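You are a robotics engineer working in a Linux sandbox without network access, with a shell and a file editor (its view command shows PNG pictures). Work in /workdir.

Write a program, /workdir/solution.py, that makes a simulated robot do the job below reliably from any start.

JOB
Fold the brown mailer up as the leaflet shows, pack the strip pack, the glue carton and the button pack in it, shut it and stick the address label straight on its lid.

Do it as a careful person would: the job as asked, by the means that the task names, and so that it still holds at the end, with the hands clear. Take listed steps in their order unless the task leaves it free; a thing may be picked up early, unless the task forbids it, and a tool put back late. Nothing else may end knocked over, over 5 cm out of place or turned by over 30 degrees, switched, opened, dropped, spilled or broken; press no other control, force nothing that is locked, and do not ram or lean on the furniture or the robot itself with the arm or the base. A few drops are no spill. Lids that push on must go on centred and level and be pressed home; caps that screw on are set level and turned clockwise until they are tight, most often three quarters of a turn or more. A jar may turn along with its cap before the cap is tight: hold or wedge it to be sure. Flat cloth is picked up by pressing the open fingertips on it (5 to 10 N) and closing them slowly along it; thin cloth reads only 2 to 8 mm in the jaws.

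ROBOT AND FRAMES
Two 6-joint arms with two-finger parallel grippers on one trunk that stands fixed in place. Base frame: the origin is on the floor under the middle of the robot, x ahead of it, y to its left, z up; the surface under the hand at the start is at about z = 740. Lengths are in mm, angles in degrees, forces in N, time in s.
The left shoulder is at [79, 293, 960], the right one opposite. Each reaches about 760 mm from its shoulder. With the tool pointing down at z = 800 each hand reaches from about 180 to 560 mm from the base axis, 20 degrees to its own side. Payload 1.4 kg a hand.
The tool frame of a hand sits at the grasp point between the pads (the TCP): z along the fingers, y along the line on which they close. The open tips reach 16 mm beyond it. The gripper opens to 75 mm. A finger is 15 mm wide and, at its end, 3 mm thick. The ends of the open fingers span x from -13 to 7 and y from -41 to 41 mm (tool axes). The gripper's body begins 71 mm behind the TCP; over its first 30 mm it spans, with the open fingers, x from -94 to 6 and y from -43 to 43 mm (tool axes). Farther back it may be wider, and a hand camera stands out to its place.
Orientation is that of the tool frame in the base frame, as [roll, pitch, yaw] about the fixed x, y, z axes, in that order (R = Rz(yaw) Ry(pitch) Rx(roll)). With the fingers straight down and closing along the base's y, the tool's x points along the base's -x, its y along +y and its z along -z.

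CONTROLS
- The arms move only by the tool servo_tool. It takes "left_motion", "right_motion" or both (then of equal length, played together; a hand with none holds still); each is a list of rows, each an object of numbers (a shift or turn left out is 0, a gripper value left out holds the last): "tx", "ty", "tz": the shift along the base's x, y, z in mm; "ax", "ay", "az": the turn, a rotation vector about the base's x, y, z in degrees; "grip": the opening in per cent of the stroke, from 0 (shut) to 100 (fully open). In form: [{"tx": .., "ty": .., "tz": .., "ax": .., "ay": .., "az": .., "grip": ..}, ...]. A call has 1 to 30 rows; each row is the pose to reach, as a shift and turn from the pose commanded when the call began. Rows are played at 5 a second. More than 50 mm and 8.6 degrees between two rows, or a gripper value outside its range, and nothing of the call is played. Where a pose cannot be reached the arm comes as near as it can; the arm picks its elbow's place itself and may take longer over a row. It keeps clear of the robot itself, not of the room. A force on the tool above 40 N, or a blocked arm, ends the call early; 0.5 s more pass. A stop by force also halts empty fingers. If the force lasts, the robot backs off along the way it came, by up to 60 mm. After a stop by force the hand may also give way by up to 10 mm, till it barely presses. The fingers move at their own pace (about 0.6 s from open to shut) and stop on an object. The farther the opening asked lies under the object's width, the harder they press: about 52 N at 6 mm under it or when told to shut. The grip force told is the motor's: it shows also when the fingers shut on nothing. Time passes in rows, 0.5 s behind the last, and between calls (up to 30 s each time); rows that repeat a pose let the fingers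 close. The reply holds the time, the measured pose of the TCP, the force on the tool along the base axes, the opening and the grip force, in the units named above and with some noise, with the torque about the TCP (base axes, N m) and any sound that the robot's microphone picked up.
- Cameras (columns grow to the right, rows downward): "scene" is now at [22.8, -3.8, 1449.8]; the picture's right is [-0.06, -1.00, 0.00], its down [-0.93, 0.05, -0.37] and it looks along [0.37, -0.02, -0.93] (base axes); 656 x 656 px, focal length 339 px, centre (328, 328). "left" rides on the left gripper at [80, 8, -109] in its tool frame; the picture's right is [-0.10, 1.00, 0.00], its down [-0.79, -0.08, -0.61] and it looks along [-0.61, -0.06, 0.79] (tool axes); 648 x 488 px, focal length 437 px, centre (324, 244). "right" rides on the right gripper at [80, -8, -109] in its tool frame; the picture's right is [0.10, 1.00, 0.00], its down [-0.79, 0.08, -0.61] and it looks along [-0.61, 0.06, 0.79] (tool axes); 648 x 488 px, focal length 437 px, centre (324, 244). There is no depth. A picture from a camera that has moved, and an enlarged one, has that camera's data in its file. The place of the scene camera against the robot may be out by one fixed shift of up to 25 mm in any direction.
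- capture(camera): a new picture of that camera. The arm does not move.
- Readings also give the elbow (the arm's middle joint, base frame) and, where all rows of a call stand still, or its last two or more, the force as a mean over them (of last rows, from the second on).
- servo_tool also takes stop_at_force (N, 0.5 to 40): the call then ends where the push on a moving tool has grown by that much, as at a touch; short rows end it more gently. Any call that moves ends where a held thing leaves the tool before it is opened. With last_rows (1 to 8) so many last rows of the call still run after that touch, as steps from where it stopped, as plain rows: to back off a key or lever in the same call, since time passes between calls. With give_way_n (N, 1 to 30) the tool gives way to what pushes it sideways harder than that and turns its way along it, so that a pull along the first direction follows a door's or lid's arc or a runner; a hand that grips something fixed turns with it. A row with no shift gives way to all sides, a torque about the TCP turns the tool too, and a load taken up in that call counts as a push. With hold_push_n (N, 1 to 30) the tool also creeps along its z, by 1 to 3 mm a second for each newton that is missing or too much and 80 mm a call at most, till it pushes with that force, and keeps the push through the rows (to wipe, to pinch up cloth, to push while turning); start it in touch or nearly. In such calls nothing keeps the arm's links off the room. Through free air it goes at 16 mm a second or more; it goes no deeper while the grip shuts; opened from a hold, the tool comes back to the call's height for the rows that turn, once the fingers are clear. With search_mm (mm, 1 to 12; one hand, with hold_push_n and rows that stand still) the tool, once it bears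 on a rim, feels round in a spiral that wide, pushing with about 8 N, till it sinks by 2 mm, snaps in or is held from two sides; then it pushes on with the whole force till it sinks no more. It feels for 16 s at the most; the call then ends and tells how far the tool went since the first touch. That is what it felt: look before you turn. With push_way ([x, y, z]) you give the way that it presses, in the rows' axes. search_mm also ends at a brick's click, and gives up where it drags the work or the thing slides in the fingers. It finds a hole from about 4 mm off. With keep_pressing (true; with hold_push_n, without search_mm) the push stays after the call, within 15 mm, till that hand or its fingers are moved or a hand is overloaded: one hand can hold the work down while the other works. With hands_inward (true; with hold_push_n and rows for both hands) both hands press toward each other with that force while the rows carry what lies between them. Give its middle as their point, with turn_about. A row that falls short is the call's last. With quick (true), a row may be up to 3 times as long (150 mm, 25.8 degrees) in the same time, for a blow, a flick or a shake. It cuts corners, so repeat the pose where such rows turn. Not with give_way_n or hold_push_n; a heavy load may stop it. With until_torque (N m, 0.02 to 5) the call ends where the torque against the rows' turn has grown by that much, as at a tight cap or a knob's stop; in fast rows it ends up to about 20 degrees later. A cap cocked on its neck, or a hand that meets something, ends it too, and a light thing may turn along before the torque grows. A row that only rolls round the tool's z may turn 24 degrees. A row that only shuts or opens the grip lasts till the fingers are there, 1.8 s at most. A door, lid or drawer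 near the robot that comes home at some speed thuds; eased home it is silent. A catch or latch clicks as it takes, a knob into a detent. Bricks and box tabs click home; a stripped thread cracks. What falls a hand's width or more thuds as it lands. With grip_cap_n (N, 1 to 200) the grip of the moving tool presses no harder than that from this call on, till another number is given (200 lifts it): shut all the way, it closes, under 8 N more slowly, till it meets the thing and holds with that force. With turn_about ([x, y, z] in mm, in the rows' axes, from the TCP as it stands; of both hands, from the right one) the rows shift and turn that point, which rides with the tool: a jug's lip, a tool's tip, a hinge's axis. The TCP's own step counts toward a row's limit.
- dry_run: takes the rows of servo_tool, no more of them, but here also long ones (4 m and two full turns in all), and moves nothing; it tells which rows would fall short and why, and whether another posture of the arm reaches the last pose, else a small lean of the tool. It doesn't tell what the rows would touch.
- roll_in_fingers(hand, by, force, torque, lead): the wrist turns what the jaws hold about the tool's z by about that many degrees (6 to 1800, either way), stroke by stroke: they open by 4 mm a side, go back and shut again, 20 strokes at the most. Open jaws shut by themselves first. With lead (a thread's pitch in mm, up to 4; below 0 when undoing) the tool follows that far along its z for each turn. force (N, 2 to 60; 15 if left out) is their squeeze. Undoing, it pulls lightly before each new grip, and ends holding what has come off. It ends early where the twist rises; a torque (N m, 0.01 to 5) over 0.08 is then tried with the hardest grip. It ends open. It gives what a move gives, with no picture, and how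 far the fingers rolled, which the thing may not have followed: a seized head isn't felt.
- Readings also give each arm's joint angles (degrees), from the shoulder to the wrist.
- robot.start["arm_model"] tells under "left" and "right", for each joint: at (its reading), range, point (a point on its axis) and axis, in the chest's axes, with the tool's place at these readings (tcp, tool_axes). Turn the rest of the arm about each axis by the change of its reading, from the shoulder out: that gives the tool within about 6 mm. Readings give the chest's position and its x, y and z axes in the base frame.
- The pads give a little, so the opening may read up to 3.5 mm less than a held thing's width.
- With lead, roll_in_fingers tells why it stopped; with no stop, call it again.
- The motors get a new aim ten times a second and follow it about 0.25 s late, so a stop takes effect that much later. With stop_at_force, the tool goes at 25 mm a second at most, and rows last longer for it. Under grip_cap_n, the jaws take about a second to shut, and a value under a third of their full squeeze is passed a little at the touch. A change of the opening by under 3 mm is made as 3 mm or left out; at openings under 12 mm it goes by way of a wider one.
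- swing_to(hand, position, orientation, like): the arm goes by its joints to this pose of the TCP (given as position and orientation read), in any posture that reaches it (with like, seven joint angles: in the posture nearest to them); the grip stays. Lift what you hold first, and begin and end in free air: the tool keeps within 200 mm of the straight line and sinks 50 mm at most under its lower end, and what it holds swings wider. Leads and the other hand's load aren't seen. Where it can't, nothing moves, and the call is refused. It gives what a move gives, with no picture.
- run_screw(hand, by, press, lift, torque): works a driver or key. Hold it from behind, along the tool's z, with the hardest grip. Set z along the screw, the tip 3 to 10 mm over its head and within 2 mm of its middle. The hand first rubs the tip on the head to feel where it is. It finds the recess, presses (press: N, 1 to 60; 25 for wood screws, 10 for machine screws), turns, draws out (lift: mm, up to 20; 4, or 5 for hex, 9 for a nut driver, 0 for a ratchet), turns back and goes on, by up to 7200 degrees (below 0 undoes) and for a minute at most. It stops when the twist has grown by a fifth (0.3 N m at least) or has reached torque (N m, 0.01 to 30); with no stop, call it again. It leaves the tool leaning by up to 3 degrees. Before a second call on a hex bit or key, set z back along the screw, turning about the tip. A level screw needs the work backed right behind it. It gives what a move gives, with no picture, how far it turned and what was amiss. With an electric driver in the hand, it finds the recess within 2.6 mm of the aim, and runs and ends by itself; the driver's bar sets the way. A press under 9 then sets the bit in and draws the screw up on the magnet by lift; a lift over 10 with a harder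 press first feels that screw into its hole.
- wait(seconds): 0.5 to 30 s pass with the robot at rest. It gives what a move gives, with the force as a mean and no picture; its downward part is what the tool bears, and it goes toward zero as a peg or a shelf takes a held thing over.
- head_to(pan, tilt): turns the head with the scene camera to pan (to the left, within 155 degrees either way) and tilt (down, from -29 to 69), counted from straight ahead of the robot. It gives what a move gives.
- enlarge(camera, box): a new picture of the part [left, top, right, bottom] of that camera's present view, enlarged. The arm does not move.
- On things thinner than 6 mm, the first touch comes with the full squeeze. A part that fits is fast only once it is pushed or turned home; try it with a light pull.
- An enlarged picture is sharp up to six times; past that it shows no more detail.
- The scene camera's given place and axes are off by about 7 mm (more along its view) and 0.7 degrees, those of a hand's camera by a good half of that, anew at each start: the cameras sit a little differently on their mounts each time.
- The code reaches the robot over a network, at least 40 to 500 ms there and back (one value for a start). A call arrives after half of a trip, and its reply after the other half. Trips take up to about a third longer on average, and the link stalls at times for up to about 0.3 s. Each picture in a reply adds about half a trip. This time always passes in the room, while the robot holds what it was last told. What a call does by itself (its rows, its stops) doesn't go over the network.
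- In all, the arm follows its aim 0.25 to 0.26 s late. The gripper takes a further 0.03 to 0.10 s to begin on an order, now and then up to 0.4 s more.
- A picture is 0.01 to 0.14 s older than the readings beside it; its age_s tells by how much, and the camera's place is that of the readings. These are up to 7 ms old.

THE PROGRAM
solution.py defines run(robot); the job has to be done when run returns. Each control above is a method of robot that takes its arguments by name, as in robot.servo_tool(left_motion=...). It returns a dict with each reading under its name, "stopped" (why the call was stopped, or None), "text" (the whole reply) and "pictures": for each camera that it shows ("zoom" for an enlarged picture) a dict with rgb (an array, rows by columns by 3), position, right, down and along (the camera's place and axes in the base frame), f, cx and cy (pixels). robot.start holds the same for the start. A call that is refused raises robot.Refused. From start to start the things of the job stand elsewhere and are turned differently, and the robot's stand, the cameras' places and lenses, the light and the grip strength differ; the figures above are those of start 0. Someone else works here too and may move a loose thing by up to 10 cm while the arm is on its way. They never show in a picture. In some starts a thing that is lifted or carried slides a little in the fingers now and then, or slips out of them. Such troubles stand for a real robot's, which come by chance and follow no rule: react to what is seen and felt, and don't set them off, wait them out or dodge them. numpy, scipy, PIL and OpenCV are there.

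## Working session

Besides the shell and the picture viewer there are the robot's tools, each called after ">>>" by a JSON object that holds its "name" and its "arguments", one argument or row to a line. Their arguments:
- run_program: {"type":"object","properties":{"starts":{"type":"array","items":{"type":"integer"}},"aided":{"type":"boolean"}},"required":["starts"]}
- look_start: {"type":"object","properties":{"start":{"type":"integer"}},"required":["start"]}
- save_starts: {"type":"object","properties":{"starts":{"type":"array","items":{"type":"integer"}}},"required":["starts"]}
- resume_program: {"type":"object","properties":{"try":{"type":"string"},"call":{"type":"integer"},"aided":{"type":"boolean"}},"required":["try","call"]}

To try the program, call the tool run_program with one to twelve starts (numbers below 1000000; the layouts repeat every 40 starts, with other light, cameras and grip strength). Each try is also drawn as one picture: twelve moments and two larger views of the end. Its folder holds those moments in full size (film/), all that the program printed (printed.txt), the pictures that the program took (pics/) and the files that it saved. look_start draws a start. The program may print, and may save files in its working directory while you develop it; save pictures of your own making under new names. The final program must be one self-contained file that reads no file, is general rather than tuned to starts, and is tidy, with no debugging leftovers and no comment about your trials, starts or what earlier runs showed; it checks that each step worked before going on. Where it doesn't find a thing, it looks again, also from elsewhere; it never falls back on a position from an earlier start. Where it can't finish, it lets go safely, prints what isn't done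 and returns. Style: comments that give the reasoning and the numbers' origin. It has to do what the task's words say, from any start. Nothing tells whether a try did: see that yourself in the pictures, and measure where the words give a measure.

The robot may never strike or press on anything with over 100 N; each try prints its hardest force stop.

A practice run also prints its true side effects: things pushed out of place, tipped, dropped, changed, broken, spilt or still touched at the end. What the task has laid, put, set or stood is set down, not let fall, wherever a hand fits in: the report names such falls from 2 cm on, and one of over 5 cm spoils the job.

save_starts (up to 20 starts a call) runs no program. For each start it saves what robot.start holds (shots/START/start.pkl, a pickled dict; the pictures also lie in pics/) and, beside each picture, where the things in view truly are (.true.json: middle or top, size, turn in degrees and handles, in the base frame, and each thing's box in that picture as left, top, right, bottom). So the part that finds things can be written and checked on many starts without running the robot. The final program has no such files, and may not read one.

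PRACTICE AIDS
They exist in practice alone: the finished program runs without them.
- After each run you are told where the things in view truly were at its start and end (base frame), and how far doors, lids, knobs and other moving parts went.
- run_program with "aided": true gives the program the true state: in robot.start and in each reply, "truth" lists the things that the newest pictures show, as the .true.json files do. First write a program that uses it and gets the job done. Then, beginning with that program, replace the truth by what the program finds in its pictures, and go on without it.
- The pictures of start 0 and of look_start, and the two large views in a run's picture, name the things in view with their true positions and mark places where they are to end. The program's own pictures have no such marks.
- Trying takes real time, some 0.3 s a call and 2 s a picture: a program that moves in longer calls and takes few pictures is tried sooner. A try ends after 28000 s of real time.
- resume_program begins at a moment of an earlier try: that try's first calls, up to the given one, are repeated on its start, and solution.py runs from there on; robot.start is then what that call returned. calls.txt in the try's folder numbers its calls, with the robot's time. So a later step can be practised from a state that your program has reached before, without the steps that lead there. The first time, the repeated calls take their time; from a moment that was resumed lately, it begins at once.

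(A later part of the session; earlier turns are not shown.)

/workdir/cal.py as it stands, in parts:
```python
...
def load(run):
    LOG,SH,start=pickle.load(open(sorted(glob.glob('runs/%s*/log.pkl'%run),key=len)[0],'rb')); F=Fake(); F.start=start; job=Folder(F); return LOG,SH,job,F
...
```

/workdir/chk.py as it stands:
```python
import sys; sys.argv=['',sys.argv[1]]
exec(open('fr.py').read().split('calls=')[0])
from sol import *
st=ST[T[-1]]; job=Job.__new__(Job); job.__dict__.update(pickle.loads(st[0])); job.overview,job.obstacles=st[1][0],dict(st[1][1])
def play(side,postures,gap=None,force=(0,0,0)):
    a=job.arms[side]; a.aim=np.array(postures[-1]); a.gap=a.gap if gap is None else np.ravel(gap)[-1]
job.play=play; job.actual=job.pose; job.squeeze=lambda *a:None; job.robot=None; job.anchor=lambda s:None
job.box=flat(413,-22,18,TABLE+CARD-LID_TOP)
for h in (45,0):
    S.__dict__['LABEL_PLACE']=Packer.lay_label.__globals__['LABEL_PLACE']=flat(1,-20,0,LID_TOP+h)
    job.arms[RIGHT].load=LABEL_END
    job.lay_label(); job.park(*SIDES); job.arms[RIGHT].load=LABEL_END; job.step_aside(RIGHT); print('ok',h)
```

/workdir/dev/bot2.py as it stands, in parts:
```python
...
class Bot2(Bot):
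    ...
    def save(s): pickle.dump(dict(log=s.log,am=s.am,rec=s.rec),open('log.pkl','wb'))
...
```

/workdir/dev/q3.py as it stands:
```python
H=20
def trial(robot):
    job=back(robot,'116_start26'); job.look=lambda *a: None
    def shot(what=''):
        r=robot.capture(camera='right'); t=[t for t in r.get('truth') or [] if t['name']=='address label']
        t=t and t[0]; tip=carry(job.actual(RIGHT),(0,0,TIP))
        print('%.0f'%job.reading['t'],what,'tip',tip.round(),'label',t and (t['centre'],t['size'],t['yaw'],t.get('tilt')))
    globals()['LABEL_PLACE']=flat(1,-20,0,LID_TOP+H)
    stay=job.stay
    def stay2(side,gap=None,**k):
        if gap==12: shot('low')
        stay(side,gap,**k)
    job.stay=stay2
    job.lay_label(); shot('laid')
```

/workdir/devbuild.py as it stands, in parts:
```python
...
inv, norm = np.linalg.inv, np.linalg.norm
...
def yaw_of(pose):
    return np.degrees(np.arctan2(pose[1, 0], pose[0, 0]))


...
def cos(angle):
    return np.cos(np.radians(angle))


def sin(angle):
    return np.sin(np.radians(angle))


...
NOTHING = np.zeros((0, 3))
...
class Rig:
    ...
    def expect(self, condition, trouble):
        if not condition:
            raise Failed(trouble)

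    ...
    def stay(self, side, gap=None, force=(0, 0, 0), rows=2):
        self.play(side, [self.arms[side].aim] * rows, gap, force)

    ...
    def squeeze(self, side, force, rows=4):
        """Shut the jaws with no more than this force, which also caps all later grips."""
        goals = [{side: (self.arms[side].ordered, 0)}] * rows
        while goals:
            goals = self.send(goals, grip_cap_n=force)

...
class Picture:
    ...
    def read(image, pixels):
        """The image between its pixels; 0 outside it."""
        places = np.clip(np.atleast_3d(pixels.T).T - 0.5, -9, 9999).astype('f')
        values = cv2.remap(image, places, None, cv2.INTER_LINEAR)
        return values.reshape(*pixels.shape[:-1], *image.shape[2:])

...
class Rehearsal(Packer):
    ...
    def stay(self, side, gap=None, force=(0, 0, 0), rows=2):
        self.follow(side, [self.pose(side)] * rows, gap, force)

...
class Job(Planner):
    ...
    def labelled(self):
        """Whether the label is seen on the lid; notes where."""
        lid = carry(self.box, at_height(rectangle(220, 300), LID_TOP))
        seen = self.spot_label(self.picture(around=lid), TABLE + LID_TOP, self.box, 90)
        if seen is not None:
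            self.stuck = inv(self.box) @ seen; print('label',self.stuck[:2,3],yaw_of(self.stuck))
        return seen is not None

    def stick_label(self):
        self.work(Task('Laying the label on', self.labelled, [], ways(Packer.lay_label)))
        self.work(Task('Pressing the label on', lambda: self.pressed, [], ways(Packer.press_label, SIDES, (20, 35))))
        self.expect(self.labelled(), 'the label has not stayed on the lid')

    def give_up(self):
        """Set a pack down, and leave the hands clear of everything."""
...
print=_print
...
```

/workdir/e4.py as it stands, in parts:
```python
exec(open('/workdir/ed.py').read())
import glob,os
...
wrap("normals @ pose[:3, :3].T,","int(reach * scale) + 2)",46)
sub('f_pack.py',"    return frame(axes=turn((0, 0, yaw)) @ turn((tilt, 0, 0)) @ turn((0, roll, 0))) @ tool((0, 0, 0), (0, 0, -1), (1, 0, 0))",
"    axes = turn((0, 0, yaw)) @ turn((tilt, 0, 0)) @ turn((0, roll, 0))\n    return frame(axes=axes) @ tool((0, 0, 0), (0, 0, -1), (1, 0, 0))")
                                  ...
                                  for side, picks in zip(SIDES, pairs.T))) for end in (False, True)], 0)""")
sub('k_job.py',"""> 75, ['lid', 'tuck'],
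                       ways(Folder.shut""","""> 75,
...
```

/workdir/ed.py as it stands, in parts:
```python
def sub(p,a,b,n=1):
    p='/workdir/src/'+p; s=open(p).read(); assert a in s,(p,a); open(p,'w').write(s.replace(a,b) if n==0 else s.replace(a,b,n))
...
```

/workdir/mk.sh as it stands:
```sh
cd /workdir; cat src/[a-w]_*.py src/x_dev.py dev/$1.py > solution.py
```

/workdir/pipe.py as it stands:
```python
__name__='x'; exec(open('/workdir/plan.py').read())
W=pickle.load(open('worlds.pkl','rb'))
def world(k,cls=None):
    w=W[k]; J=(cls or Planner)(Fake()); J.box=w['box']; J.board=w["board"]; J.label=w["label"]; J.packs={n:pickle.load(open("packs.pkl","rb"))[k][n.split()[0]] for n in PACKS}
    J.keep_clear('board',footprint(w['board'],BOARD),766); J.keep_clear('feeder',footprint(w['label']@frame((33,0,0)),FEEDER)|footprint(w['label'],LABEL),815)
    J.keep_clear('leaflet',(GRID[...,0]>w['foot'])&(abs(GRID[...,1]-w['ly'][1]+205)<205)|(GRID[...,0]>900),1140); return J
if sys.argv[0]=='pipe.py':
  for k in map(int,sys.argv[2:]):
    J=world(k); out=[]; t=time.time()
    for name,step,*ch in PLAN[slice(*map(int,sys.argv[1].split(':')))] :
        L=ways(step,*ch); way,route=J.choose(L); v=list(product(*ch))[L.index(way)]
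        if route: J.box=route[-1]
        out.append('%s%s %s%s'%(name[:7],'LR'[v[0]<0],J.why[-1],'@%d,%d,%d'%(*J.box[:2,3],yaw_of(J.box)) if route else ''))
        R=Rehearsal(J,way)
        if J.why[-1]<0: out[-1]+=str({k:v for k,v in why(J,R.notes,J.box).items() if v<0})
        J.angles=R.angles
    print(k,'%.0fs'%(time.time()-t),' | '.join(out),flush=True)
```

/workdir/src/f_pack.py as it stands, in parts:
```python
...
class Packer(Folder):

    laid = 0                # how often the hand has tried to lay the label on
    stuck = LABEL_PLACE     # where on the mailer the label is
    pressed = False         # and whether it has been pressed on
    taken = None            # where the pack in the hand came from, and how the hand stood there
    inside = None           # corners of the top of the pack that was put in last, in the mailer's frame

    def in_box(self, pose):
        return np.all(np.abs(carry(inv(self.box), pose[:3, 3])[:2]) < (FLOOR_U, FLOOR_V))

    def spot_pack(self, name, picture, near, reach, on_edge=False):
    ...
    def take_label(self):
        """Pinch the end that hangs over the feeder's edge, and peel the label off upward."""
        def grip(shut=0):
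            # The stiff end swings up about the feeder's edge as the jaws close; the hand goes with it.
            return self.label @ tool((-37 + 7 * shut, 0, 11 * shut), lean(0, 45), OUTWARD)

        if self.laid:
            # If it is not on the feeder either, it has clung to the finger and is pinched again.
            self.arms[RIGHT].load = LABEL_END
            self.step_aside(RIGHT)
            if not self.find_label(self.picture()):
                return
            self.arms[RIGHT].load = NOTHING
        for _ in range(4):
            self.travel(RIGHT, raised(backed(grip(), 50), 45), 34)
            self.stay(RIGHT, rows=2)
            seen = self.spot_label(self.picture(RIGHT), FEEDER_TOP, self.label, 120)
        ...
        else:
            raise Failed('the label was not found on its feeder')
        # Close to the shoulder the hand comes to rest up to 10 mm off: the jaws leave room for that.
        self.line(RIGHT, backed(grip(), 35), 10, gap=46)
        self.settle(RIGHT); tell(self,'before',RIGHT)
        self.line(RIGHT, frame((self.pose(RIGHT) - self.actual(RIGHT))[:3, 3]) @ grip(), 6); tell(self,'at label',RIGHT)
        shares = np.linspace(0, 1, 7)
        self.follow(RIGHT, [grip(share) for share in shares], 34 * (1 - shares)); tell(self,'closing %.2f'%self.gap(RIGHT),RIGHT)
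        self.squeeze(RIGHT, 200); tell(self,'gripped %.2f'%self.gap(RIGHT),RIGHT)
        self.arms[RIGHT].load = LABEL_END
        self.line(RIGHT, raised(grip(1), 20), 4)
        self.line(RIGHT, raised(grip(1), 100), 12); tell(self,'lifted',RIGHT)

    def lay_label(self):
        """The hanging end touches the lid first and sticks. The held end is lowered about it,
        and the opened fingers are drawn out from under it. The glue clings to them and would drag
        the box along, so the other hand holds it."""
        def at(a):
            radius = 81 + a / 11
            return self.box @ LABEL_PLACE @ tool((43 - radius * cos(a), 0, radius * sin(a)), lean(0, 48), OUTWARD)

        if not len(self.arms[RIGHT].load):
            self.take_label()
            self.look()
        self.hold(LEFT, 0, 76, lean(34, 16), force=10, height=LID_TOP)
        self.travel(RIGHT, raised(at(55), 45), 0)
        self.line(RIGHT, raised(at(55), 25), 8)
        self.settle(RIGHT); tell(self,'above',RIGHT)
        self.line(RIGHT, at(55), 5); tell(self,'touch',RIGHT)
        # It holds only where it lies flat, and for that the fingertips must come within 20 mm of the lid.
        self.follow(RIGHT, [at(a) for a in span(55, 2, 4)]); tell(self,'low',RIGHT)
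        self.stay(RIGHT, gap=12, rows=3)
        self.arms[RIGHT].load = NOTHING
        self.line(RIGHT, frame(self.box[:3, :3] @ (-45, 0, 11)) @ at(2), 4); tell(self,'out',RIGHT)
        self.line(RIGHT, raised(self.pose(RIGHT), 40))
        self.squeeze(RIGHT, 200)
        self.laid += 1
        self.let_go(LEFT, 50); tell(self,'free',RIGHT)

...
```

View /workdir/q3.png

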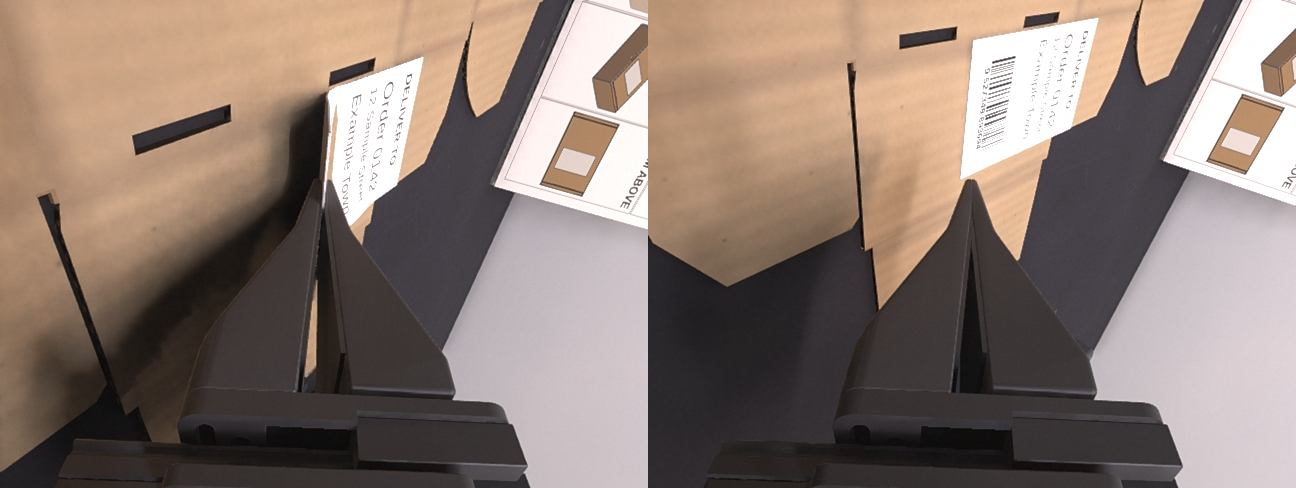

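>>> {"name": "resume_program", "arguments": {
  "try": "116_start26",
  "call": 94,
  "aided": true
}}

```text
start 26: the program ran to its end; ended at 228 s after 16 calls; force stops 0; side effects: none; picture: runs/118_start26/film.png
truly, at the start (base frame, mm): brown mailer middle [402.0, -27.0, 741.0], turned -82.0 degrees; strip pack middle [499.0, 483.0, 757.0], turned -48.0 degrees; brown mailer inside top [406.0, -26.0, 743.0], turned -82.0 degrees; glue carton middle [443.0, 433.0, 757.0], turned -48.0 degrees; button pack middle [387.0, 383.0, 757.0], turned -48.0 degrees; address label middle [453.0, -378.0, 815.0], turned -56.0 degrees; label feeder middle [480.0, -359.0, 777.0], turned -56.0 degrees; brown mailer right inner wall middle [434.0, -249.0, 741.0], turned to 0.0 degrees (shut 90.0, open 0.0); brown mailer right front ear middle [321.0, -175.0, 741.0], turned to -0.0 degrees (shut 90.0, open 0.0); brown mailer right wall top middle [429.0, -210.0, 741.0], turned to 0.0 degrees (shut 90.0, open 0.0); brown mailer right outer wall middle [423.0, -170.0, 741.0], turned to 0.0 degrees (shut 90.0, open 0.0); order picking board middle [443.0, 433.0, 744.0], turned -48.0 degrees; brown mailer right back ear middle [522.0, -146.0, 741.0], turned to 0.0 degrees (shut 90.0, open 0.0); brown mailer front wall middle [301.0, -41.0, 741.0], turned to 0.0 degrees (shut 90.0, open 0.0)
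truly, at the end (base frame, mm): brown mailer middle [403.0, -28.0, 742.0], turned -82.0 degrees; strip pack middle [499.0, 483.0, 757.0], turned -48.0 degrees; brown mailer inside top [407.0, -28.0, 743.0], turned -82.0 degrees; glue carton middle [443.0, 433.0, 757.0], turned -48.0 degrees; button pack middle [387.0, 383.0, 757.0], turned -48.0 degrees; address label middle [409.0, -47.0, 743.0], turned -72.0 degrees; brown mailer left outer wall middle [382.0, 115.0, 742.0], turned to 0.1 degrees (shut 90.0, open 0.0); brown mailer front wall middle [301.0, -43.0, 742.0], turned to 0.0 degrees (shut 90.0, open 0.0); brown mailer left wall top middle [377.0, 155.0, 742.0], turned to 0.0 degrees (shut 90.0, open 0.0); brown mailer left front ear middle [283.0, 91.0, 742.0], turned to 0.1 degrees (shut 90.0, open 0.0); brown mailer left back ear middle [484.0, 120.0, 742.0], turned to 0.1 degrees (shut 90.0, open 0.0); brown mailer right front ear middle [321.0, -176.0, 742.0], turned to -0.0 degrees (shut 90.0, open 0.0); brown mailer left inner wall middle [371.0, 194.0, 742.0], turned to -0.0 degrees (shut 90.0, open 0.0); brown mailer back wall middle [505.0, -14.0, 742.0], turned to 0.0 degrees (shut 90.0, open 0.0); brown mailer right outer wall middle [423.0, -172.0, 742.0], turned to 0.1 degrees (shut 90.0, open 0.0); brown mailer right wall top middle [429.0, -211.0, 742.0], turned to -0.1 degrees (shut 90.0, open 0.0)
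truly, parts that move: brown mailer right inner wall turns from 90 (shut) to 0 (open) degrees: 0 at the start, 0 to 0 on the way, 0 at the end; brown mailer right front ear turns from 90 (shut) to 0 (open) degrees: -0 at the start, -0 to -0 on the way, -0 at the end; brown mailer right wall top turns from 90 (shut) to 0 (open) degrees: 0 at the start, -0.1 to 0 on the way, -0.1 at the end; brown mailer right outer wall turns from 90 (shut) to 0 (open) degrees: 0 at the start, 0 to 0.1 on the way, 0.1 at the end; brown mailer right back ear turns from 90 (shut) to 0 (open) degrees: 0 at the start, 0 to 0 on the way, 0 at the end; brown mailer front wall turns from 90 (shut) to 0 (open) degrees: 0 at the start, 0 to 0 on the way, 0 at the end; brown mailer left lid wing turns from 90 (shut) to 0 (open) degrees: 0 at the start, 0 to 0 on the way, 0 at the end; brown mailer left back ear turns from 90 (shut) to 0 (open) degrees: 0 at the start, 0 to 0.1 on the way, 0.1 at the end
219 low tip [379. -58. 759.] label ([413.0, -45.0, 756.0], [62.0, 100.0, 0.0], -72.0, 1)
228 laid tip [343. -68. 818.] label ([409.0, -47.0, 743.0], [62.0, 100.0, 0.0], -72.0, 0)
cpu 3 mem 167
```

```bash
cd /workdir && python3 -c "
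from PIL import Image
P='runs/112_start1012/pics/'
sheet=Image.new('RGB',(1500,650))
for i,n in enumerate(['723','758']):
    im=Image.open(P+n+'_zoom.png').convert('RGB'); w,h=im.size; print(w,h); im=im.crop((int(.1*w),int(.15*h),int(.95*w),int(.89*h))).resize((750,650)); sheet.paste(im,(750*i,0))
sheet.save('f1012b.png')
"; awk '$2>1500' runs/112_start1012/calls.txt | awk '{printf "%s:%s%s ", $1,$2,($4=="servo_tool"?"":"("$4")")}' | cut -c1-2500; sed -n '/    def bring/,$p' src/h_plan.py
```

```text
656 656
656 656
566:1500.4 567:1501.4 568:1503.2 569:1504.8 570:1510.7 571:1511.7 572:1512.0(enlarge) 573:1517.0 574:1518.8 575:1520.8 576:1521.8 577:1523.0 578:1528.2 579:1530.0 580:1531.6 581:1533.2 582:1534.8 583:1536.2 584:1538.1 585:1539.5 586:1541.4 587:1543.1 588:1545.9 589:1550.0 590:1551.6 591:1552.8 592:1554.2 593:1555.8 594:1559.8 595:1563.7 596:1564.0(enlarge) 597:1576.4 598:1578.2 599:1580.0 600:1581.0 601:1583.6 602:1584.6 603:1585.6 604:1587.0 605:1588.6 606:1594.3 607:1595.3 608:1595.6(enlarge) 609:1602.0 610:1603.8 611:1605.8 612:1606.8 613:1608.0 614:1612.3 615:1614.3 616:1616.0 617:1617.6 618:1619.2 619:1620.8 620:1622.2 621:1623.6 622:1625.4 623:1627.0 624:1629.8 625:1633.8 626:1635.7 627:1636.6 628:1638.0 629:1639.8 630:1646.6 631:1652.5 632:1652.7(enlarge) 633:1662.7 634:1664.5 635:1666.6 636:1667.6 637:1669.0 638:1673.1 639:1674.3 640:1676.3 641:1678.1 642:1679.3 643:1681.7 644:1684.2 645:1686.4 646:1687.8 647:1689.6 648:1690.8 649:1692.2 650:1693.8 651:1699.0 652:1704.5 653:1704.8(enlarge) 654:1723.2 655:1725.0 656:1727.0 657:1728.0 658:1730.5 659:1731.4 660:1732.4 661:1733.8 662:1735.4 663:1740.3 664:1741.3 665:1741.6(enlarge) 666:1753.0 667:1754.8 668:1755.8 669:1757.4 670:1759.0 671:1765.3 672:1766.8 673:1768.0 674:1769.4 675:1770.8 676:1772.2 677:1773.6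 678:1775.0 679:1776.5 680:1777.9 681:1779.3 682:1782.3 683:1783.7 684:1785.2 685:1787.2 686:1789.0 687:1790.4 688:1792.5 689:1794.7 690:1796.3 691:1797.5 692:1799.9 693:1803.3 694:1806.8 695:1807.1(enlarge) 696:1810.2(enlarge) 697:1841.3 698:1842.4 699:1842.7(enlarge) 700:1857.7 701:1859.5 702:1860.5 703:1862.2 704:1863.8 705:1870.5 706:1871.9 707:1873.7 708:1875.1 709:1876.5 710:1878.3 711:1880.3 712:1881.8 713:1883.8 714:1888.6 715:1894.7 716:1895.0(enlarge) 717:1897.2(enlarge) 718:1917.0 719:1919.0 720:1920.4 721:1925.1 722:1927.1 723:1928.5 724:1930.1 725:1931.9 726:1933.3 727:1935.2 728:1939.8 729:1943.1 730:1943.4(enlarge) 731:1948.8 732:1950.0 733:1950.3(capture) 734:1954.0 735:1955.3 736:1957.6 737:1959.6 738:1961.2 739:1963.0 740:1965.3 741:1965.6(enlarge) 742:1971.2 743:1972.8 744:1974.2 745:1977.5 746:1978.9 747:1979.9 748:1981.9 749:1985.3 750:1986.9 751:1990.2 752:1991.6 753:1992.8 754:1994.4 755:1998.3 756:2004.6 757:2004.9(enlarge) 758:2005.7(enlarge) 759:2013.6 760:2015.0 761:2016.5 762:2018.0 763:2019.5 764:2020.7 765:2022.2 766:2023.8 767:2025.2 768:2026.4 769:2027.8 770:2029.4 771:2031.0 772:2032.2 773:2033.7 774:2035.2 775:2036.6 776:2037.8 777:2039.2 778:2040.9 779:2042.3 78
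    def bring(self, ways):
        """Choose the way of doing a step, and slide the mailer to where that can be done."""
        way, route = self.choose(ways)
        if any(len(arm.load) for arm in self.arms.values()):
            return way
        notes = Rehearsal(self, way).notes
        enough, arrived = self.spare(notes, route[-1][None], -np.inf)[0] - 6 if route else None, 0
        for _ in range(8 if route else 0):
            # Straight legs of 110 mm and 30 degrees at most, as far along the route as is free.
            least = min(10, *self.clearance(np.array([self.box, *route]))) - 3
            for k, goal in enumerate(route[1:]):
                leg = np.array([blend(self.box, goal, share) for share in np.linspace(0, 1, 8)])
                if rows_needed(self.box, goal, 110, 30) > 1 or self.clearance(leg).min() < least:
                    route = route[k:]
                    break
            else:
                route = route[-1:]
            self.jammed = True
            self.shift(route[0]) or self.drag(route[0])
            self.jammed = False
            self.park(*SIDES)
            self.look(); print('   leg',np.r_[route[0][:2,3],yaw_of(route[0])],np.r_[self.box[:2,3],yaw_of(self.box)])
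            spare = min(self.spare(notes, self.box[None], -np.inf)[0], self.leeway_here() + 6)
            # The nearer the place is, the less is asked of it: short slides hardly move the card.
            arrived += len(route) == 1
            if spare > min(enough, 14 - 5 * arrived) or len(route) == 1 and rows_needed(self.box, route[0], 7, 2) == 1:
                break
        return way

    def shift(self, goal):
        """Slide the mailer by one of its walls, if one stands and a hand can reach it."""
        free = [s for s in self.locked if self.angles.get(('wing', s), 0) < 20]
        grips = (ways(Folder.take_front, SIDES, [*FRONT_GRIPS, (30, 0)])
                 + ways(Folder.take_wall, free, [(22, -5), (35, -15)]))
        if self.angles.get('front', 0) < 55 or self.angles.get('lid', 0) > 30:
            return False
        spare = [self.spare(Rehearsal(self, grip).notes, np.array([self.box, goal]), -np.inf).min() for grip in grips]
        if max(spare) < -3:
            return False
        take = grips[np.argmax(spare)]
        take(self)
        side = take.args[0][0]; print('   shift',take.args[0],int(max(spare)))
        grip, self.box = inv(self.box) @ self.pose(side), goal
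        self.line(side, goal @ grip, 12)
        self.settle(side)
        self.leave_wall(side)
        return True

    def drag(self, goal, press=10):
        """Slide the mailer under the fingertips of both hands, on the spots that suit best."""
        # The card follows the fingers only after some 8 mm, and then by nine tenths of their way.
        far = norm((goal - self.box)[:2, 3]) + 2.2 * abs(yaw_of(inv(self.box) @ goal))
        shares = span(0, 1.1 + 8 / (far + 2), 8 / (far + 2))
        self.angles['tilt'] = 0
        way = [blend(self.box, goal, share) for share in shares]
        shut = self.angles.get('lid', 0) > 84
        level = [(pose, PANELS[name][3]) for name, pose in panel_frames(np.eye(4), self.angles).items()
                 if abs(pose[2, 2]) > cos(6)]

        def on_card(place, point):
            around = carry(inv(place), point) + at_height(rectangle(24, 24), 0)
            return np.min([slab_distance(*panel, CARD, around) for panel in level], 0).max() < 5

        def fingertip(side, place, spot):
            point = carry(place, spot[:3]) * (1, side, 1)
            return mirrored(side, tool(point, lean(spot[3], ramp(point[0], (380, 10), (620, 40))), (-0.3, 1, 0)))

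        # u, v, height and the hand's sideways lean
        spots = (product((-30, 30), (62, 82), [LID_TOP], (8, 23, 38)) if shut else
                 product((-100, -30, 0, 105, 205), (60, 150, 220), [CARD], [5]))
        spots = [np.multiply(spot, (1, s, 1, 1)) for spot in spots for s in SIDES]
        spots = np.array([spot for spot in spots
                          if on_card(self.box, carry(self.box, spot[:3])) and on_card(goal, carry(way[-1], spot[:3]))
                          and min(carry(place, spot[:3])[0] for place in (self.box, goal)) > self.table_edge + 15])
        self.expect(len(spots), 'the mailer has no level part to slide it by')
        worth, balls = {}, {}
        for side, arm in self.arms.items():
            worth[side] = np.full(len(spots), 25.0)
            for place, fingers in ((self.box, self.box), (goal, way[-1])):
                poses = np.array([fingertip(side, fingers, spot) for spot in spots])
                notes = [(side, {side: (inv(place) @ pose, 0, np.array([0, 0, -press]))}, self.angles)
                         for pose in poses]
                centres, radii = balls[side, place is goal] = arm.balls(arm.solve(poses)[0], 0)
                # All of the hand but its fingertips must be clear of the mailer as well.
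                clear = from_mailer(carry(inv(place), centres[:, radii > 5]), radii[radii > 5], self.angles) - 3
                spare = [self.spare([note], place[None], -np.inf)[0] for note in notes]
                worth[side] = np.min([worth[side], spare, clear], 0)
        pairs = np.array(list(product(range(len(spots)), repeat=2)))
        apart = np.min([between(*((balls[side, end][0][picks], balls[side, end][1])
                                  for side, picks in zip(SIDES, pairs.T))) for end in (False, True)], 0)
        # Spots far apart steer the turn best.
        score = (np.min([worth[LEFT][pairs[:, 0]], worth[RIGHT][pairs[:, 1]], apart - 45], 0)
                 + np.minimum(norm(spots[pairs[:, 0], :2] - spots[pairs[:, 1], :2], axis=1), 300) / 30)
        self.expect(score.max() > 0, 'the hands cannot reach the mailer to slide it')
        paths = [[fingertip(side, place, spot) for place in way]
                 for side, spot in zip(SIDES, spots[pairs[score.argmax()]])]; print('   spots',spots[pairs[score.argmax()]].ravel(),int(score.max()))
        for side, path in zip(SIDES, paths):
            self.travel(side, raised(path[0], 45), 0)
            self.line(side, path[0], 8)
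            self.stay(side, force=(0, 0, -press))
        # The table's friction is about 0.45. A hand that lags presses harder and would soon jam.
        postures = np.array([self.arms[side].solve(path[1:])[0] for side, path in zip(SIDES, paths)])
        headings, pulls = np.array([unit((path[-1] - path[0])[:3, 3]) for path in paths]), np.full(2, 0.45 * press)
        for part in chunks(len(way) - 1, 4):
            self.play(SIDES, postures[:, part], force=(pulls[:, None] * headings - (0, 0, press))[:, None])
            for k, (side, heading) in enumerate(zip(SIDES, headings)):
                lag = self.trailing(side) @ heading
                pulls[k] = np.clip(pulls[k] + 0.8 * lag / self.arms[side].give(heading), 2, 0.8 * press); tell(self,'pull %.1f lag %.0f'%(pulls[k],lag))
        self.box = goal
        self.play(SIDES, [self.arms[side].solve([raised(path[-1], z) for z in (0, 10, 20, 35)])[0]
                          for side, path in zip(SIDES, paths)])
```

View /workdir/f1012b.png

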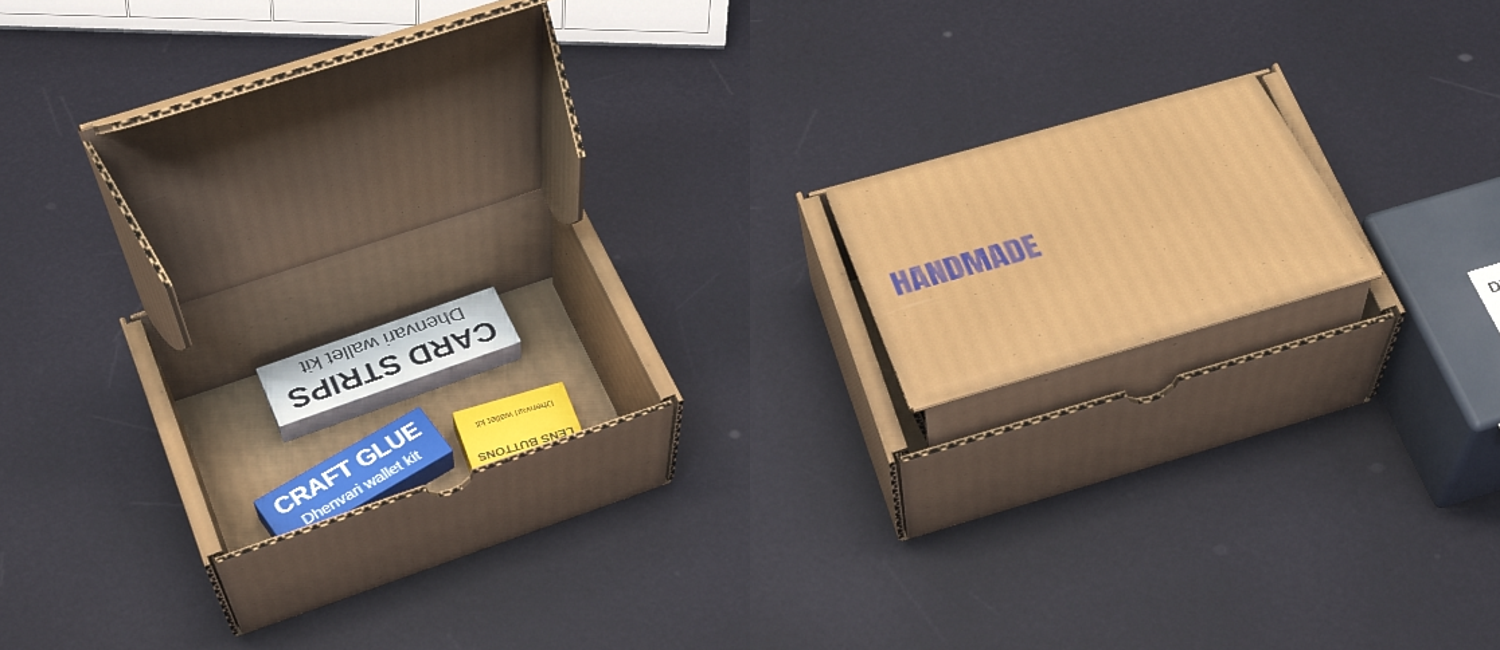

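```bash
cd /workdir && grep -h "packed " runs/10[0-9]_*/tell.txt runs/11[01]_*/tell.txt 2>/dev/null | sort -u | awk '{$1="";print}' | grep -v strip | cut -c1-70 | column -c 160 | head -50; grep -n "FLOOR_U\b.*=\|FLOOR_V.*=" src/a_geom.py; sed -n 130,146p src/a_geom.py
```

```text
113:FLOOR_U, FLOOR_V = 66.5, 108.3
        'floor': (None, None, None, both_halves([(-66.5, 108.3), (66.5, 108.3)])),
        'front': ('floor', (-66.5, 0), (0, 1), both_halves([(-139, 105), (-66.5, 105)])),
        'back': ('floor', (66.5, 0), (0, -1), both_halves([(66.5, 105), (139.6, 105)])),
        'lid': ('back', (139.6, 0), (0, -1), both_halves([(139.6, 97.6), (269.1, 97.6)])),
        'tuck': ('lid', (269.1, 0), (0, -1),
                 both_halves([(269.1, 93), (315, 93), (326, 90), (333, 82), (335.5, 71)]))}
    ear = np.array([(69.5, 105), (137.5, 105), (134.5, 142), (121.5, 166), (73, 166), (69.5, 163)])
    wing = [(142, 97.6), (263, 97.6), (240, 161.5), (195, 161.5), (172, 145), (157, 131),
            (148, 119), (143.5, 108)]
    for s in (LEFT, RIGHT):
        for name, parent, crease, outline in (
                ('front ear', 'front', 105, ear * [-1, 1]), ('back ear', 'back', 105, ear),
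                ('wing', 'lid', 97.6, wing),
                ('outer', 'floor', 108.3, [(-68, 108.3), (68, 108.3), (68, 181.3), (-68, 181.3)]),
                ('top', ('outer', s), 181.3, [(-64, 181.3), (64, 181.3), (64, 188.2), (-64, 188.2)]),
                ('inner', ('top', s), 188.2, [(-64, 188.2), (64, 188.2), (61.3, 258), (-61.3, 258)])):
            panels[name, s] = (parent, (0, s * crease), (s, 0), np.array(outline, float) * [1, s])
bash: column: command not found
```

```bash
cd /workdir && grep -h "packed " runs/*/tell.txt 2>/dev/null | sort -u | grep -v strip | cut -c1-70 | paste - - | head -30; grep -h "packed " runs/*/tell.txt | wc -l; grep -H "wing.*=" runs/10[0-9]_*/tell.txt | grep -o "[LR]win=[0-9]*" | sort | uniq -c | sort -k2 | awk '{printf "%s:%s ",$2,$1}'
```

```text
   packed button pack [-37.6  18.5 -73.3 -31.2]	   packed button pack [-38.2  19.5 -79.6 -35.2] False
   packed button pack [-38.5  18.3 -71.1 -28. ]	   packed button pack [-41.    1.6 -82.8 -26.4]
   packed button pack [-41.   15.5 -70.7 -28. ]	   packed button pack [-41.6   9.6 -82.2 -19.7]
   packed button pack [-41.6  11.5 -86.8 -23. ]	   packed button pack [-42.9  10.5 -86.3 -22.4]
   packed button pack [-42.9  13.3 -85.6 -43.3] False	   packed button pack [-43.   10.5 -86.3 -22.3]
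   packed button pack [-43.   10.5 -86.3 -22.4]	   packed button pack [-43.5   9.2 -80.7 -17.3]
   packed button pack [-45.2   9.6 -84.4 -19.6]	   packed button pack [-45.3   9.3 -84.3 -19.6]
   packed button pack [-45.8  10.9 -85.2 -19.3]	   packed button pack [-46.8  10.5 -84.  -17.7]
   packed button pack [-47.3   9.  -72.4 -30. ]	   packed button pack [-48.    8.3 -73.4 -31. ]
   packed button pack [-48.4   9.9 -84.6 -17.8]	   packed button pack [-48.7   1.8 -84.  -21.9]
   packed button pack [-48.7   7.4 -73.1 -30.9]	   packed button pack [-48.8   1.7 -83.8 -21.8]
   packed button pack [-48.8  -5.5 -83.8 -26.8]	   packed button pack [-48.8  10.8 -77.   -9.5]
   packed button pack [-49.2   8.9 -72.8 -28. ]	   packed button pack [-50.1   7.7 -75.2 -30.8] False
   packed button pack [-50.5   5.8 -81.7 -39.2] False	   packed button pack [-50.5   9.  -77.8 -30.9]
   packed button pack [-50.6   6.5 -80.6 -37.1] False	   packed button pack [-50.9   5.2 -84.9 -42.8] False
   packed button pack [-50.9   5.7 -72.1 -29.3]	   packed button pack [-51.    5.3 -71.5 -29. ]
   packed button pack [-51.4   5.7 -84.3 -40.9] False	   packed button pack [-51.6   4.4 -71.8 -29.8]
   packed button pack [-51.6   6.5 -62.7 -17.9]	   packed button pack [-51.8   4.2 -88.1 -46.1] False
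   packed button pack [-51.8   4.7 -72.5 -29.9]	   packed button pack [-52.4   4.  -91.2 -48.8] False
   packed button pack [-52.6   3.9 -75.2 -32.5]	   packed button pack [-54.2   3.1 -70.6 -26.9]
   packed button pack [-54.5   2.1 -73.1 -30.3]	   packed button pack [-54.5   2.2 -73.5 -30.6]
   packed button pack [-54.6   2.2 -74.9 -31.7]	   packed button pack [-55.2   3.6 -77.9 -32.1]
   packed button pack [-55.3   1.3 -73.  -30.2]	   packed button pack [-55.6   2.  -89.3 -45.1] False
   packed button pack [-57.6  -0.9 -77.2 -34.2]	   packed button pack [-58.5  -2.  -75.  -32.2]
   packed glue carton [-20.9  12.4 -19.5  73.5]	   packed glue carton [-23.6   7.   -5.3  86.9] False
   packed glue carton [-23.9   6.6  -4.6  87.6] False	   packed glue carton [-24.    7.  -15.7  76.6]
   packed glue carton [-24.    7.8 -22.4  70.2]	   packed glue carton [-24.1   6.5  -4.1  88. ] False
   packed glue carton [-24.2   6.1  -2.3  89.8] False	   packed glue carton [-24.3   5.7  -8.3  83.7] False
   packed glue carton [-24.3   6.  -19.4  72.8]	   packed glue carton [-24.6   6.   -3.3  88.9] False
   packed glue carton [-24.8   5.6  -7.6  84.5] False	   packed glue carton [-24.9   5.2 -21.1  71. ]
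136
```

```bash
cd /workdir && cp solution.py devbuild.py; cat > meas.py <<'EOF'
import sys,glob,json,os
import numpy as np, cv2, importlib.util
from PIL import Image
spec=importlib.util.spec_from_file_location('sol','/workdir/devbuild.py'); S=importlib.util.module_from_spec(spec); sys.modules['sol']=S; spec.loader.exec_module(S)
# rectify the last open-box zoom on the packs' top plane, and overlay the wall tops at their height
N={1000:663,1001:686,1002:768,1003:708,1004:745,1007:763,1010:775,1012:723,1014:752,1016:720,1018:784,1020:781}
sheet=Image.new('RGB',(4*400,3*280))
for i,(s,n) in enumerate(N.items()):
    p=f'runs/112_start{s}/pics/{n}_zoom'; j=json.load(open(p+'.json')); im=np.asarray(Image.open(p+'.png').convert('RGB')).astype('f')
    R=np.array([j['right'],j['down'],j['along']]); c=np.array(j['position'])
    def ground(px,z):
        d=np.c_[(px-[j['cx'],j['cy']])/j['f'],np.ones(len(px))]@R; return (c+d*((z-c[2])/d[:,2:]))[:,:2]
    out={}
    for name,m in (('glue',(im[...,2]>1.5*im[...,0])&(im[...,2]>115)),('button',(im[...,1]>1.9*im[...,2])&(im[...,0]>150))):
        m=cv2.morphologyEx(m.astype('u1'),cv2.MORPH_CLOSE,np.ones((9,9))); m=cv2.morphologyEx(m,cv2.MORPH_OPEN,np.ones((3,3))); m[:200]=0
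        out[name]=ground(np.argwhere(m)[:,::-1].astype(float),758.8)
    # the zoom is centred on the mailer; its turn from the strip pack is unknown, so use the true end turn ~ from the front wall
    print(s,{k:len(v) for k,v in out.items()},'span of both %.0f'%max((np.ptp(np.vstack(list(out.values()))@[-np.sin(a),np.cos(a)]) for a in np.radians([{1004:13,1014:27}.get(s,19)]))))
EOF
python3 meas.py
```

```text
1000 {'glue': 6449, 'button': 4274} span of both 146
1001 {'glue': 6681, 'button': 5260} span of both 161
1002 {'glue': 6648, 'button': 4447} span of both 149
1003 {'glue': 6337, 'button': 4222} span of both 148
1004 {'glue': 6374, 'button': 4039} span of both 158
1007 {'glue': 6421, 'button': 3977} span of both 157
1010 {'glue': 6503, 'button': 4684} span of both 148
1012 {'glue': 5611, 'button': 3518} span of both 157
1014 {'glue': 6050, 'button': 3942} span of both 141
1016 {'glue': 6250, 'button': 3686} span of both 151
1018 {'glue': 6450, 'button': 4939} span of both 157
1020 {'glue': 6203, 'button': 3560} span of both 149
```

```bash
cd /workdir && cat > meas.py <<'EOF'
import sys,glob,json,os
import numpy as np, cv2
from PIL import Image
N={1000:663,1001:686,1002:768,1003:708,1004:745,1007:763,1010:775,1012:723,1014:752,1016:720,1018:784,1020:781}
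for i,(s,n) in enumerate(N.items()):
    p=f'runs/112_start{s}/pics/{n}_zoom'; j=json.load(open(p+'.json')); im=np.asarray(Image.open(p+'.png').convert('RGB')).astype('f')
    R=np.array([j['right'],j['down'],j['along']]); c=np.array(j['position'])
    def ground(px,z):
        d=np.c_[(px-[j['cx'],j['cy']])/j['f'],np.ones(len(px))]@R; return (c+d*((z-c[2])/d[:,2:]))[:,:2]
    # the side walls' ridges: the outermost card in rows across the box
    card=((im[...,0]>1.25*im[...,2])&(im[...,0]>95)).astype('u1'); card=cv2.morphologyEx(card,cv2.MORPH_OPEN,np.ones((3,3)))
    out={}
    for name,m in (('glue',(im[...,2]>1.5*im[...,0])&(im[...,2]>115)),('button',(im[...,1]>1.9*im[...,2])&(im[...,0]>150))):
        m=cv2.morphologyEx(m.astype('u1'),cv2.MORPH_CLOSE,np.ones((9,9))); m=cv2.morphologyEx(m,cv2.MORPH_OPEN,np.ones((3,3))); m[:200]=0
        out[name]=ground(np.argwhere(m)[:,::-1].astype(float),758.8)
    P=ground(np.argwhere(card)[:,::-1].astype(float),814); mid=np.vstack(list(out.values())).mean(0); P=P[np.linalg.norm(P-mid,axis=1)<150]
    best=None
    for a in np.radians(np.arange(5,35,.5)):
        u,v=(P-mid)@[np.cos(a),np.sin(a)],(P-mid)@[-np.sin(a),np.cos(a)]; k=(u>-35)&(u<45); lo,hi=np.percentile(v[k],[.1,99.9])
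        if best is None or hi-lo<best[0]: best=(hi-lo,a,(hi+lo)/2)
    w,a,m=best; V={k:(x-mid)@[-np.sin(a),np.cos(a)]-m for k,x in out.items()}
    print(s,'width %.0f yaw %.1f'%(w,np.degrees(a)),'glue %.0f..%.0f'%(V['glue'].min(),V['glue'].max()),'button %.0f..%.0f'%(V['button'].min(),V['button'].max()))
EOF
python3 meas.py
```

```text
1000 width 218 yaw 20.0 glue -18..74 button -73..-31
1001 width 219 yaw 21.5 glue -14..78 button -82..-27
1002 width 224 yaw 19.5 glue -18..73 button -76..-34
1003 width 217 yaw 21.0 glue -17..74 button -74..-32
1004 width 216 yaw 15.5 glue -12..78 button -79..-24
1007 width 221 yaw 22.0 glue -10..82 button -73..-31
1010 width 215 yaw 20.5 glue -14..76 button -71..-30
1012 width 219 yaw 21.5 glue -15..80 button -78..-20
1014 width 216 yaw 27.5 glue -18..73 button -69..-27
1016 width 218 yaw 21.5 glue -15..77 button -74..-30
1018 width 215 yaw 20.5 glue -10..81 button -76..-21
1020 width 219 yaw 19.5 glue -16..76 button -73..-31
```

```bash
cd /workdir && python3 - <<'EOF'
exec(open('/workdir/ed.py').read())
sub('f_pack.py', "    laid = 0                # how often the hand has tried to lay the label on\n",
 "    released = False        # whether the jaws have once been opened to leave the label on the lid\n")
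sub('f_pack.py', "        if self.laid:\n", "        if self.released:\n")
sub('f_pack.py', "            # If it is not on the feeder either, it has clung to the finger and is pinched again.\n",
 "            # It is not on the lid. If it is not on the feeder either, it has clung to the finger.\n")
sub('f_pack.py', """        self.stay(RIGHT, gap=12, rows=3)
        self.arms[RIGHT].load = NOTHING
""", """        self.stay(RIGHT, gap=12, rows=3)
        self.arms[RIGHT].load, self.released = NOTHING, True
""")
sub('f_pack.py', """        self.squeeze(RIGHT, 200)
        self.laid += 1
""", """        # Should the label have come along, open jaws would let it roll round the finger.
        self.squeeze(RIGHT, 200)
""")
sub('f_pack.py', "        # It holds only where it lies flat, and for that the fingertips must come within 20 mm of the lid.\n",
 "        # Its far half sticks only once it lies flat, with the fingertips some 20 mm over the lid or less.\n")
sub('k_job.py', "        self.expect(self.labelled(), 'the label has not stayed on the lid')\n",
"""        self.expect(self.labelled(), 'the label has not stayed on the lid')
        self.expect(abs(yaw_of(self.stuck)) < 5, 'the label has come to lie askew')
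""")
EOF
python3 fin.py && python3 lint.py; diff final_v1.py final.py; awk 'length>120' final.py | wc -l; sh mk.sh q3; cp solution.py devbuild.py; python3 chk.py 115_start28; head -30 smoke3.py
```

```text
831c831,832
<             self.travel(side, mirrored(side, tool((250, 580, TABLE + 200), (0, 0, -1), (-1, 0, 0))), 60)
---
>             aside = mirrored(side, tool((250, 580, TABLE + 200), (0, 0, -1), (-1, 0, 0)))
>             self.travel(side, aside, 0 if len(self.arms[side].load) else 60)
1709a1711
> LABEL_END = at_height(rectangle(62, 20), TIP + 75)      # its free end, as it hangs on along the fingers
1760a1763
>     released = False        # whether the jaws have once been opened to leave the label on the lid
1956a1960,1966
>         if self.released:
>             # It is not on the lid. If it is not on the feeder either, it has clung to the finger.
>             self.arms[RIGHT].load = LABEL_END
>             self.step_aside(RIGHT)
>             if not self.find_label(self.picture()):
>                 return
>             self.arms[RIGHT].load = NOTHING
1971c1981,1982
<         self.line(RIGHT, backed(grip(), 35), 10)
---
>         # Close to the shoulder the hand comes to rest up to 10 mm off: the jaws leave room for that.
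>         self.line(RIGHT, backed(grip(), 35), 10, gap=46)
1974c1985
<         shares = np.linspace(0, 1, 7)[1:]
---
>         shares = np.linspace(0, 1, 7)
1977,1978c1988
<         # It hangs on along the fingers.
<         self.arms[RIGHT].load = at_height(rectangle(62, 20), TIP + 75)
---
>         self.arms[RIGHT].load = LABEL_END
1998c2008,2009
<         self.follow(RIGHT, [at(a) for a in span(55, 7, 4)])
---
>         # Its far half sticks only once it lies flat, with the fingertips some 20 mm over the lid or less.
>         self.follow(RIGHT, [at(a) for a in span(55, 2, 4)])
2000,2001c2011,2012
<         self.arms[RIGHT].load = NOTHING
<         self.line(RIGHT, frame(self.box[:3, :3] @ (-45, 0, 4)) @ at(7), 4)
---
>         self.arms[RIGHT].load, self.released = NOTHING, True
>         self.line(RIGHT, frame(self.box[:3, :3] @ (-45, 0, 11)) @ at(2), 4)
2002a2014,2015
>         # Should the label have come along, open jaws would let it roll round the finger.
>         self.squeeze(RIGHT, 200)
2423a2437
>         self.expect(abs(yaw_of(self.stuck)) < 5, 'the label has come to lie askew')
0
ok 45
ok 0
# whole job with a fake robot: is every step feasible in these layouts?
__name__='x'; import sys; exec(open('/workdir/pipe.py').read())
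out=[]
def print(*a,_p=__builtins__.print,**k):
    if a[0]=='==': out.append('%s%s'%(a[2].replace('Folding ','')[:9],a[4][-1]) if a[4][-1]<4 else '.')
    elif a[0]=='   leg': out.append('>')
    elif not str(a[0]).startswith('   '): out.append('['+' '.join(map(str,a))+']')
class J2(Job):
    def actual(s,side): return s.pose(side)
    def expect(s,c,t):
        if not c and not re.search('between the fingers|slipped|caught|missed|come down',t): raise Failed(t)
    def gap(s,side): return 30 if len(s.arms[side].load) else 3
    def look(s,*a): pass
    def seat(s,side): Folder.seat(s,side); s.locked=(*s.locked,side)
    def pick(s,name): s.grasp(name); s.done=(*s.done,name); s.arms[1].load=np.array([(x,y,z) for x,y in rectangle(*PACKS[name][:2]) for z in (0,16)])
    done=()
    def packed(s,name): return name in s.done
    def labelled(s): return 'label' in s.done
    def take_label(s): s.done=(*s.done,'label')
Folder_seat=Folder.seat
for k in map(int,sys.argv[1:]):
    J=world(k,J2); J.reading=dict(J.reading); t=time.time(); del out[:]
    J.park(1,-1)
    try: J.fold(); out.append('P'); J.pack(); out.append('C'); J.close(); out.append('L'); J.stick_label()
    except Failed as e: out.append('FAILED %s'%e)
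    __builtins__.print(k,'%.0fs'%(time.time()-t),' '.join(out),flush=True)
```

```bash
cd /workdir && sed -i 's/^H=.*/H=0/; s/116_start26/116_start28/' dev/q3.py; sh mk.sh q3; (timeout 200 python3 smoke3.py 22 > smoke.out 2>&1 &)
```

```text
(no output)
```

>>> {"name": "resume_program", "arguments": {
  "try": "116_start28",
  "call": 91,
  "aided": true
}}

```text
start 28: the program ran to its end; ended at 234 s after 16 calls; force stops 0; side effects: none; picture: runs/119_start28/film.png
truly, at the start (base frame, mm): brown mailer middle [346.0, 84.0, 741.0], turned -72.0 degrees; strip pack middle [448.0, 555.0, 757.0], turned -54.0 degrees; brown mailer inside top [350.0, 86.0, 743.0], turned -72.0 degrees; glue carton middle [387.0, 511.0, 757.0], turned -54.0 degrees; button pack middle [326.0, 467.0, 757.0], turned -54.0 degrees; address label middle [415.0, -237.0, 815.0], turned -94.0 degrees; brown mailer front wall middle [249.0, 53.0, 741.0], turned to 0.0 degrees (shut 90.0, open 0.0); order picking board middle [387.0, 511.0, 744.0], turned -54.0 degrees; brown mailer right front ear middle [291.0, -75.0, 741.0], turned to -0.0 degrees (shut 90.0, open 0.0); brown mailer left inner wall middle [278.0, 298.0, 741.0], turned to 0.0 degrees (shut 90.0, open 0.0); brown mailer left front ear middle [208.0, 182.0, 741.0], turned to -0.0 degrees (shut 90.0, open 0.0); brown mailer left wall top middle [290.0, 260.0, 741.0], turned to 0.0 degrees (shut 90.0, open 0.0); brown mailer right outer wall middle [391.0, -54.0, 741.0], turned to 0.0 degrees (shut 90.0, open 0.0); brown mailer left outer wall middle [302.0, 222.0, 741.0], turned to 0.0 degrees (shut 90.0, open 0.0); brown mailer left back ear middle [402.0, 244.0, 741.0], turned to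 0.0 degrees (shut 90.0, open 0.0); brown mailer back wall middle [445.0, 116.0, 741.0], turned to -0.0 degrees (shut 90.0, open 0.0)
truly, at the end (base frame, mm): brown mailer middle [350.0, 83.0, 741.0], turned -72.0 degrees; strip pack middle [448.0, 555.0, 757.0], turned -54.0 degrees; brown mailer inside top [354.0, 84.0, 743.0], turned -72.0 degrees; glue carton middle [387.0, 511.0, 757.0], turned -54.0 degrees; button pack middle [326.0, 467.0, 757.0], turned -54.0 degrees; address label middle [417.0, -43.0, 743.0], turned -71.0 degrees; brown mailer right front ear middle [296.0, -77.0, 742.0], turned to 0.0 degrees (shut 90.0, open 0.0); brown mailer right outer wall middle [396.0, -54.0, 742.0], turned to 0.0 degrees (shut 90.0, open 0.0); brown mailer right wall top middle [408.0, -92.0, 742.0], turned to 0.2 degrees (shut 90.0, open 0.0); brown mailer back wall middle [448.0, 116.0, 742.0], turned to 0.0 degrees (shut 90.0, open 0.0); brown mailer right inner wall middle [421.0, -130.0, 742.0], turned to -0.0 degrees (shut 90.0, open 0.0); brown mailer right back ear middle [489.0, -13.0, 742.0], turned to 0.0 degrees (shut 90.0, open 0.0); brown mailer front wall middle [252.0, 51.0, 742.0], turned to 0.1 degrees (shut 90.0, open 0.0); brown mailer left outer wall middle [304.0, 221.0, 742.0], turned to 0.0 degrees (shut 90.0, open 0.0); brown mailer left back ear middle [404.0, 243.0, 742.0], turned to 0.0 degrees (shut 90.0, open 0.0); brown mailer lid middle [544.0, 148.0, 741.0], turned to -0.0 degrees (shut 90.0, open 0.0)
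truly, parts that move: brown mailer front wall turns from 90 (shut) to 0 (open) degrees: 0 at the start, 0 to 0.1 on the way, 0.1 at the end; brown mailer right front ear turns from 90 (shut) to 0 (open) degrees: -0 at the start, -0 to -0 on the way, 0 at the end; brown mailer left inner wall turns from 90 (shut) to 0 (open) degrees: 0 at the start, 0 to 0 on the way, 0 at the end; brown mailer left front ear turns from 90 (shut) to 0 (open) degrees: -0 at the start, -0 to -0 on the way, -0 at the end; brown mailer left wall top turns from 90 (shut) to 0 (open) degrees: 0 at the start, 0 to 0 on the way, 0 at the end; brown mailer right outer wall turns from 90 (shut) to 0 (open) degrees: 0 at the start, 0 to 0.5 on the way, 0 at the end; brown mailer left outer wall turns from 90 (shut) to 0 (open) degrees: 0 at the start, 0 to 0 on the way, 0 at the end; brown mailer left back ear turns from 90 (shut) to 0 (open) degrees: 0 at the start, 0 to 0 on the way, 0 at the end
223 low tip [387. -57. 754.] label ([421.0, -41.0, 754.0], [62.0, 100.0, 0.0], -71.0, 2)
234 laid tip [340. -72. 796.] label ([417.0, -43.0, 743.0], [62.0, 100.0, 0.0], -71.0, 0)
cpu 5 mem 167
```

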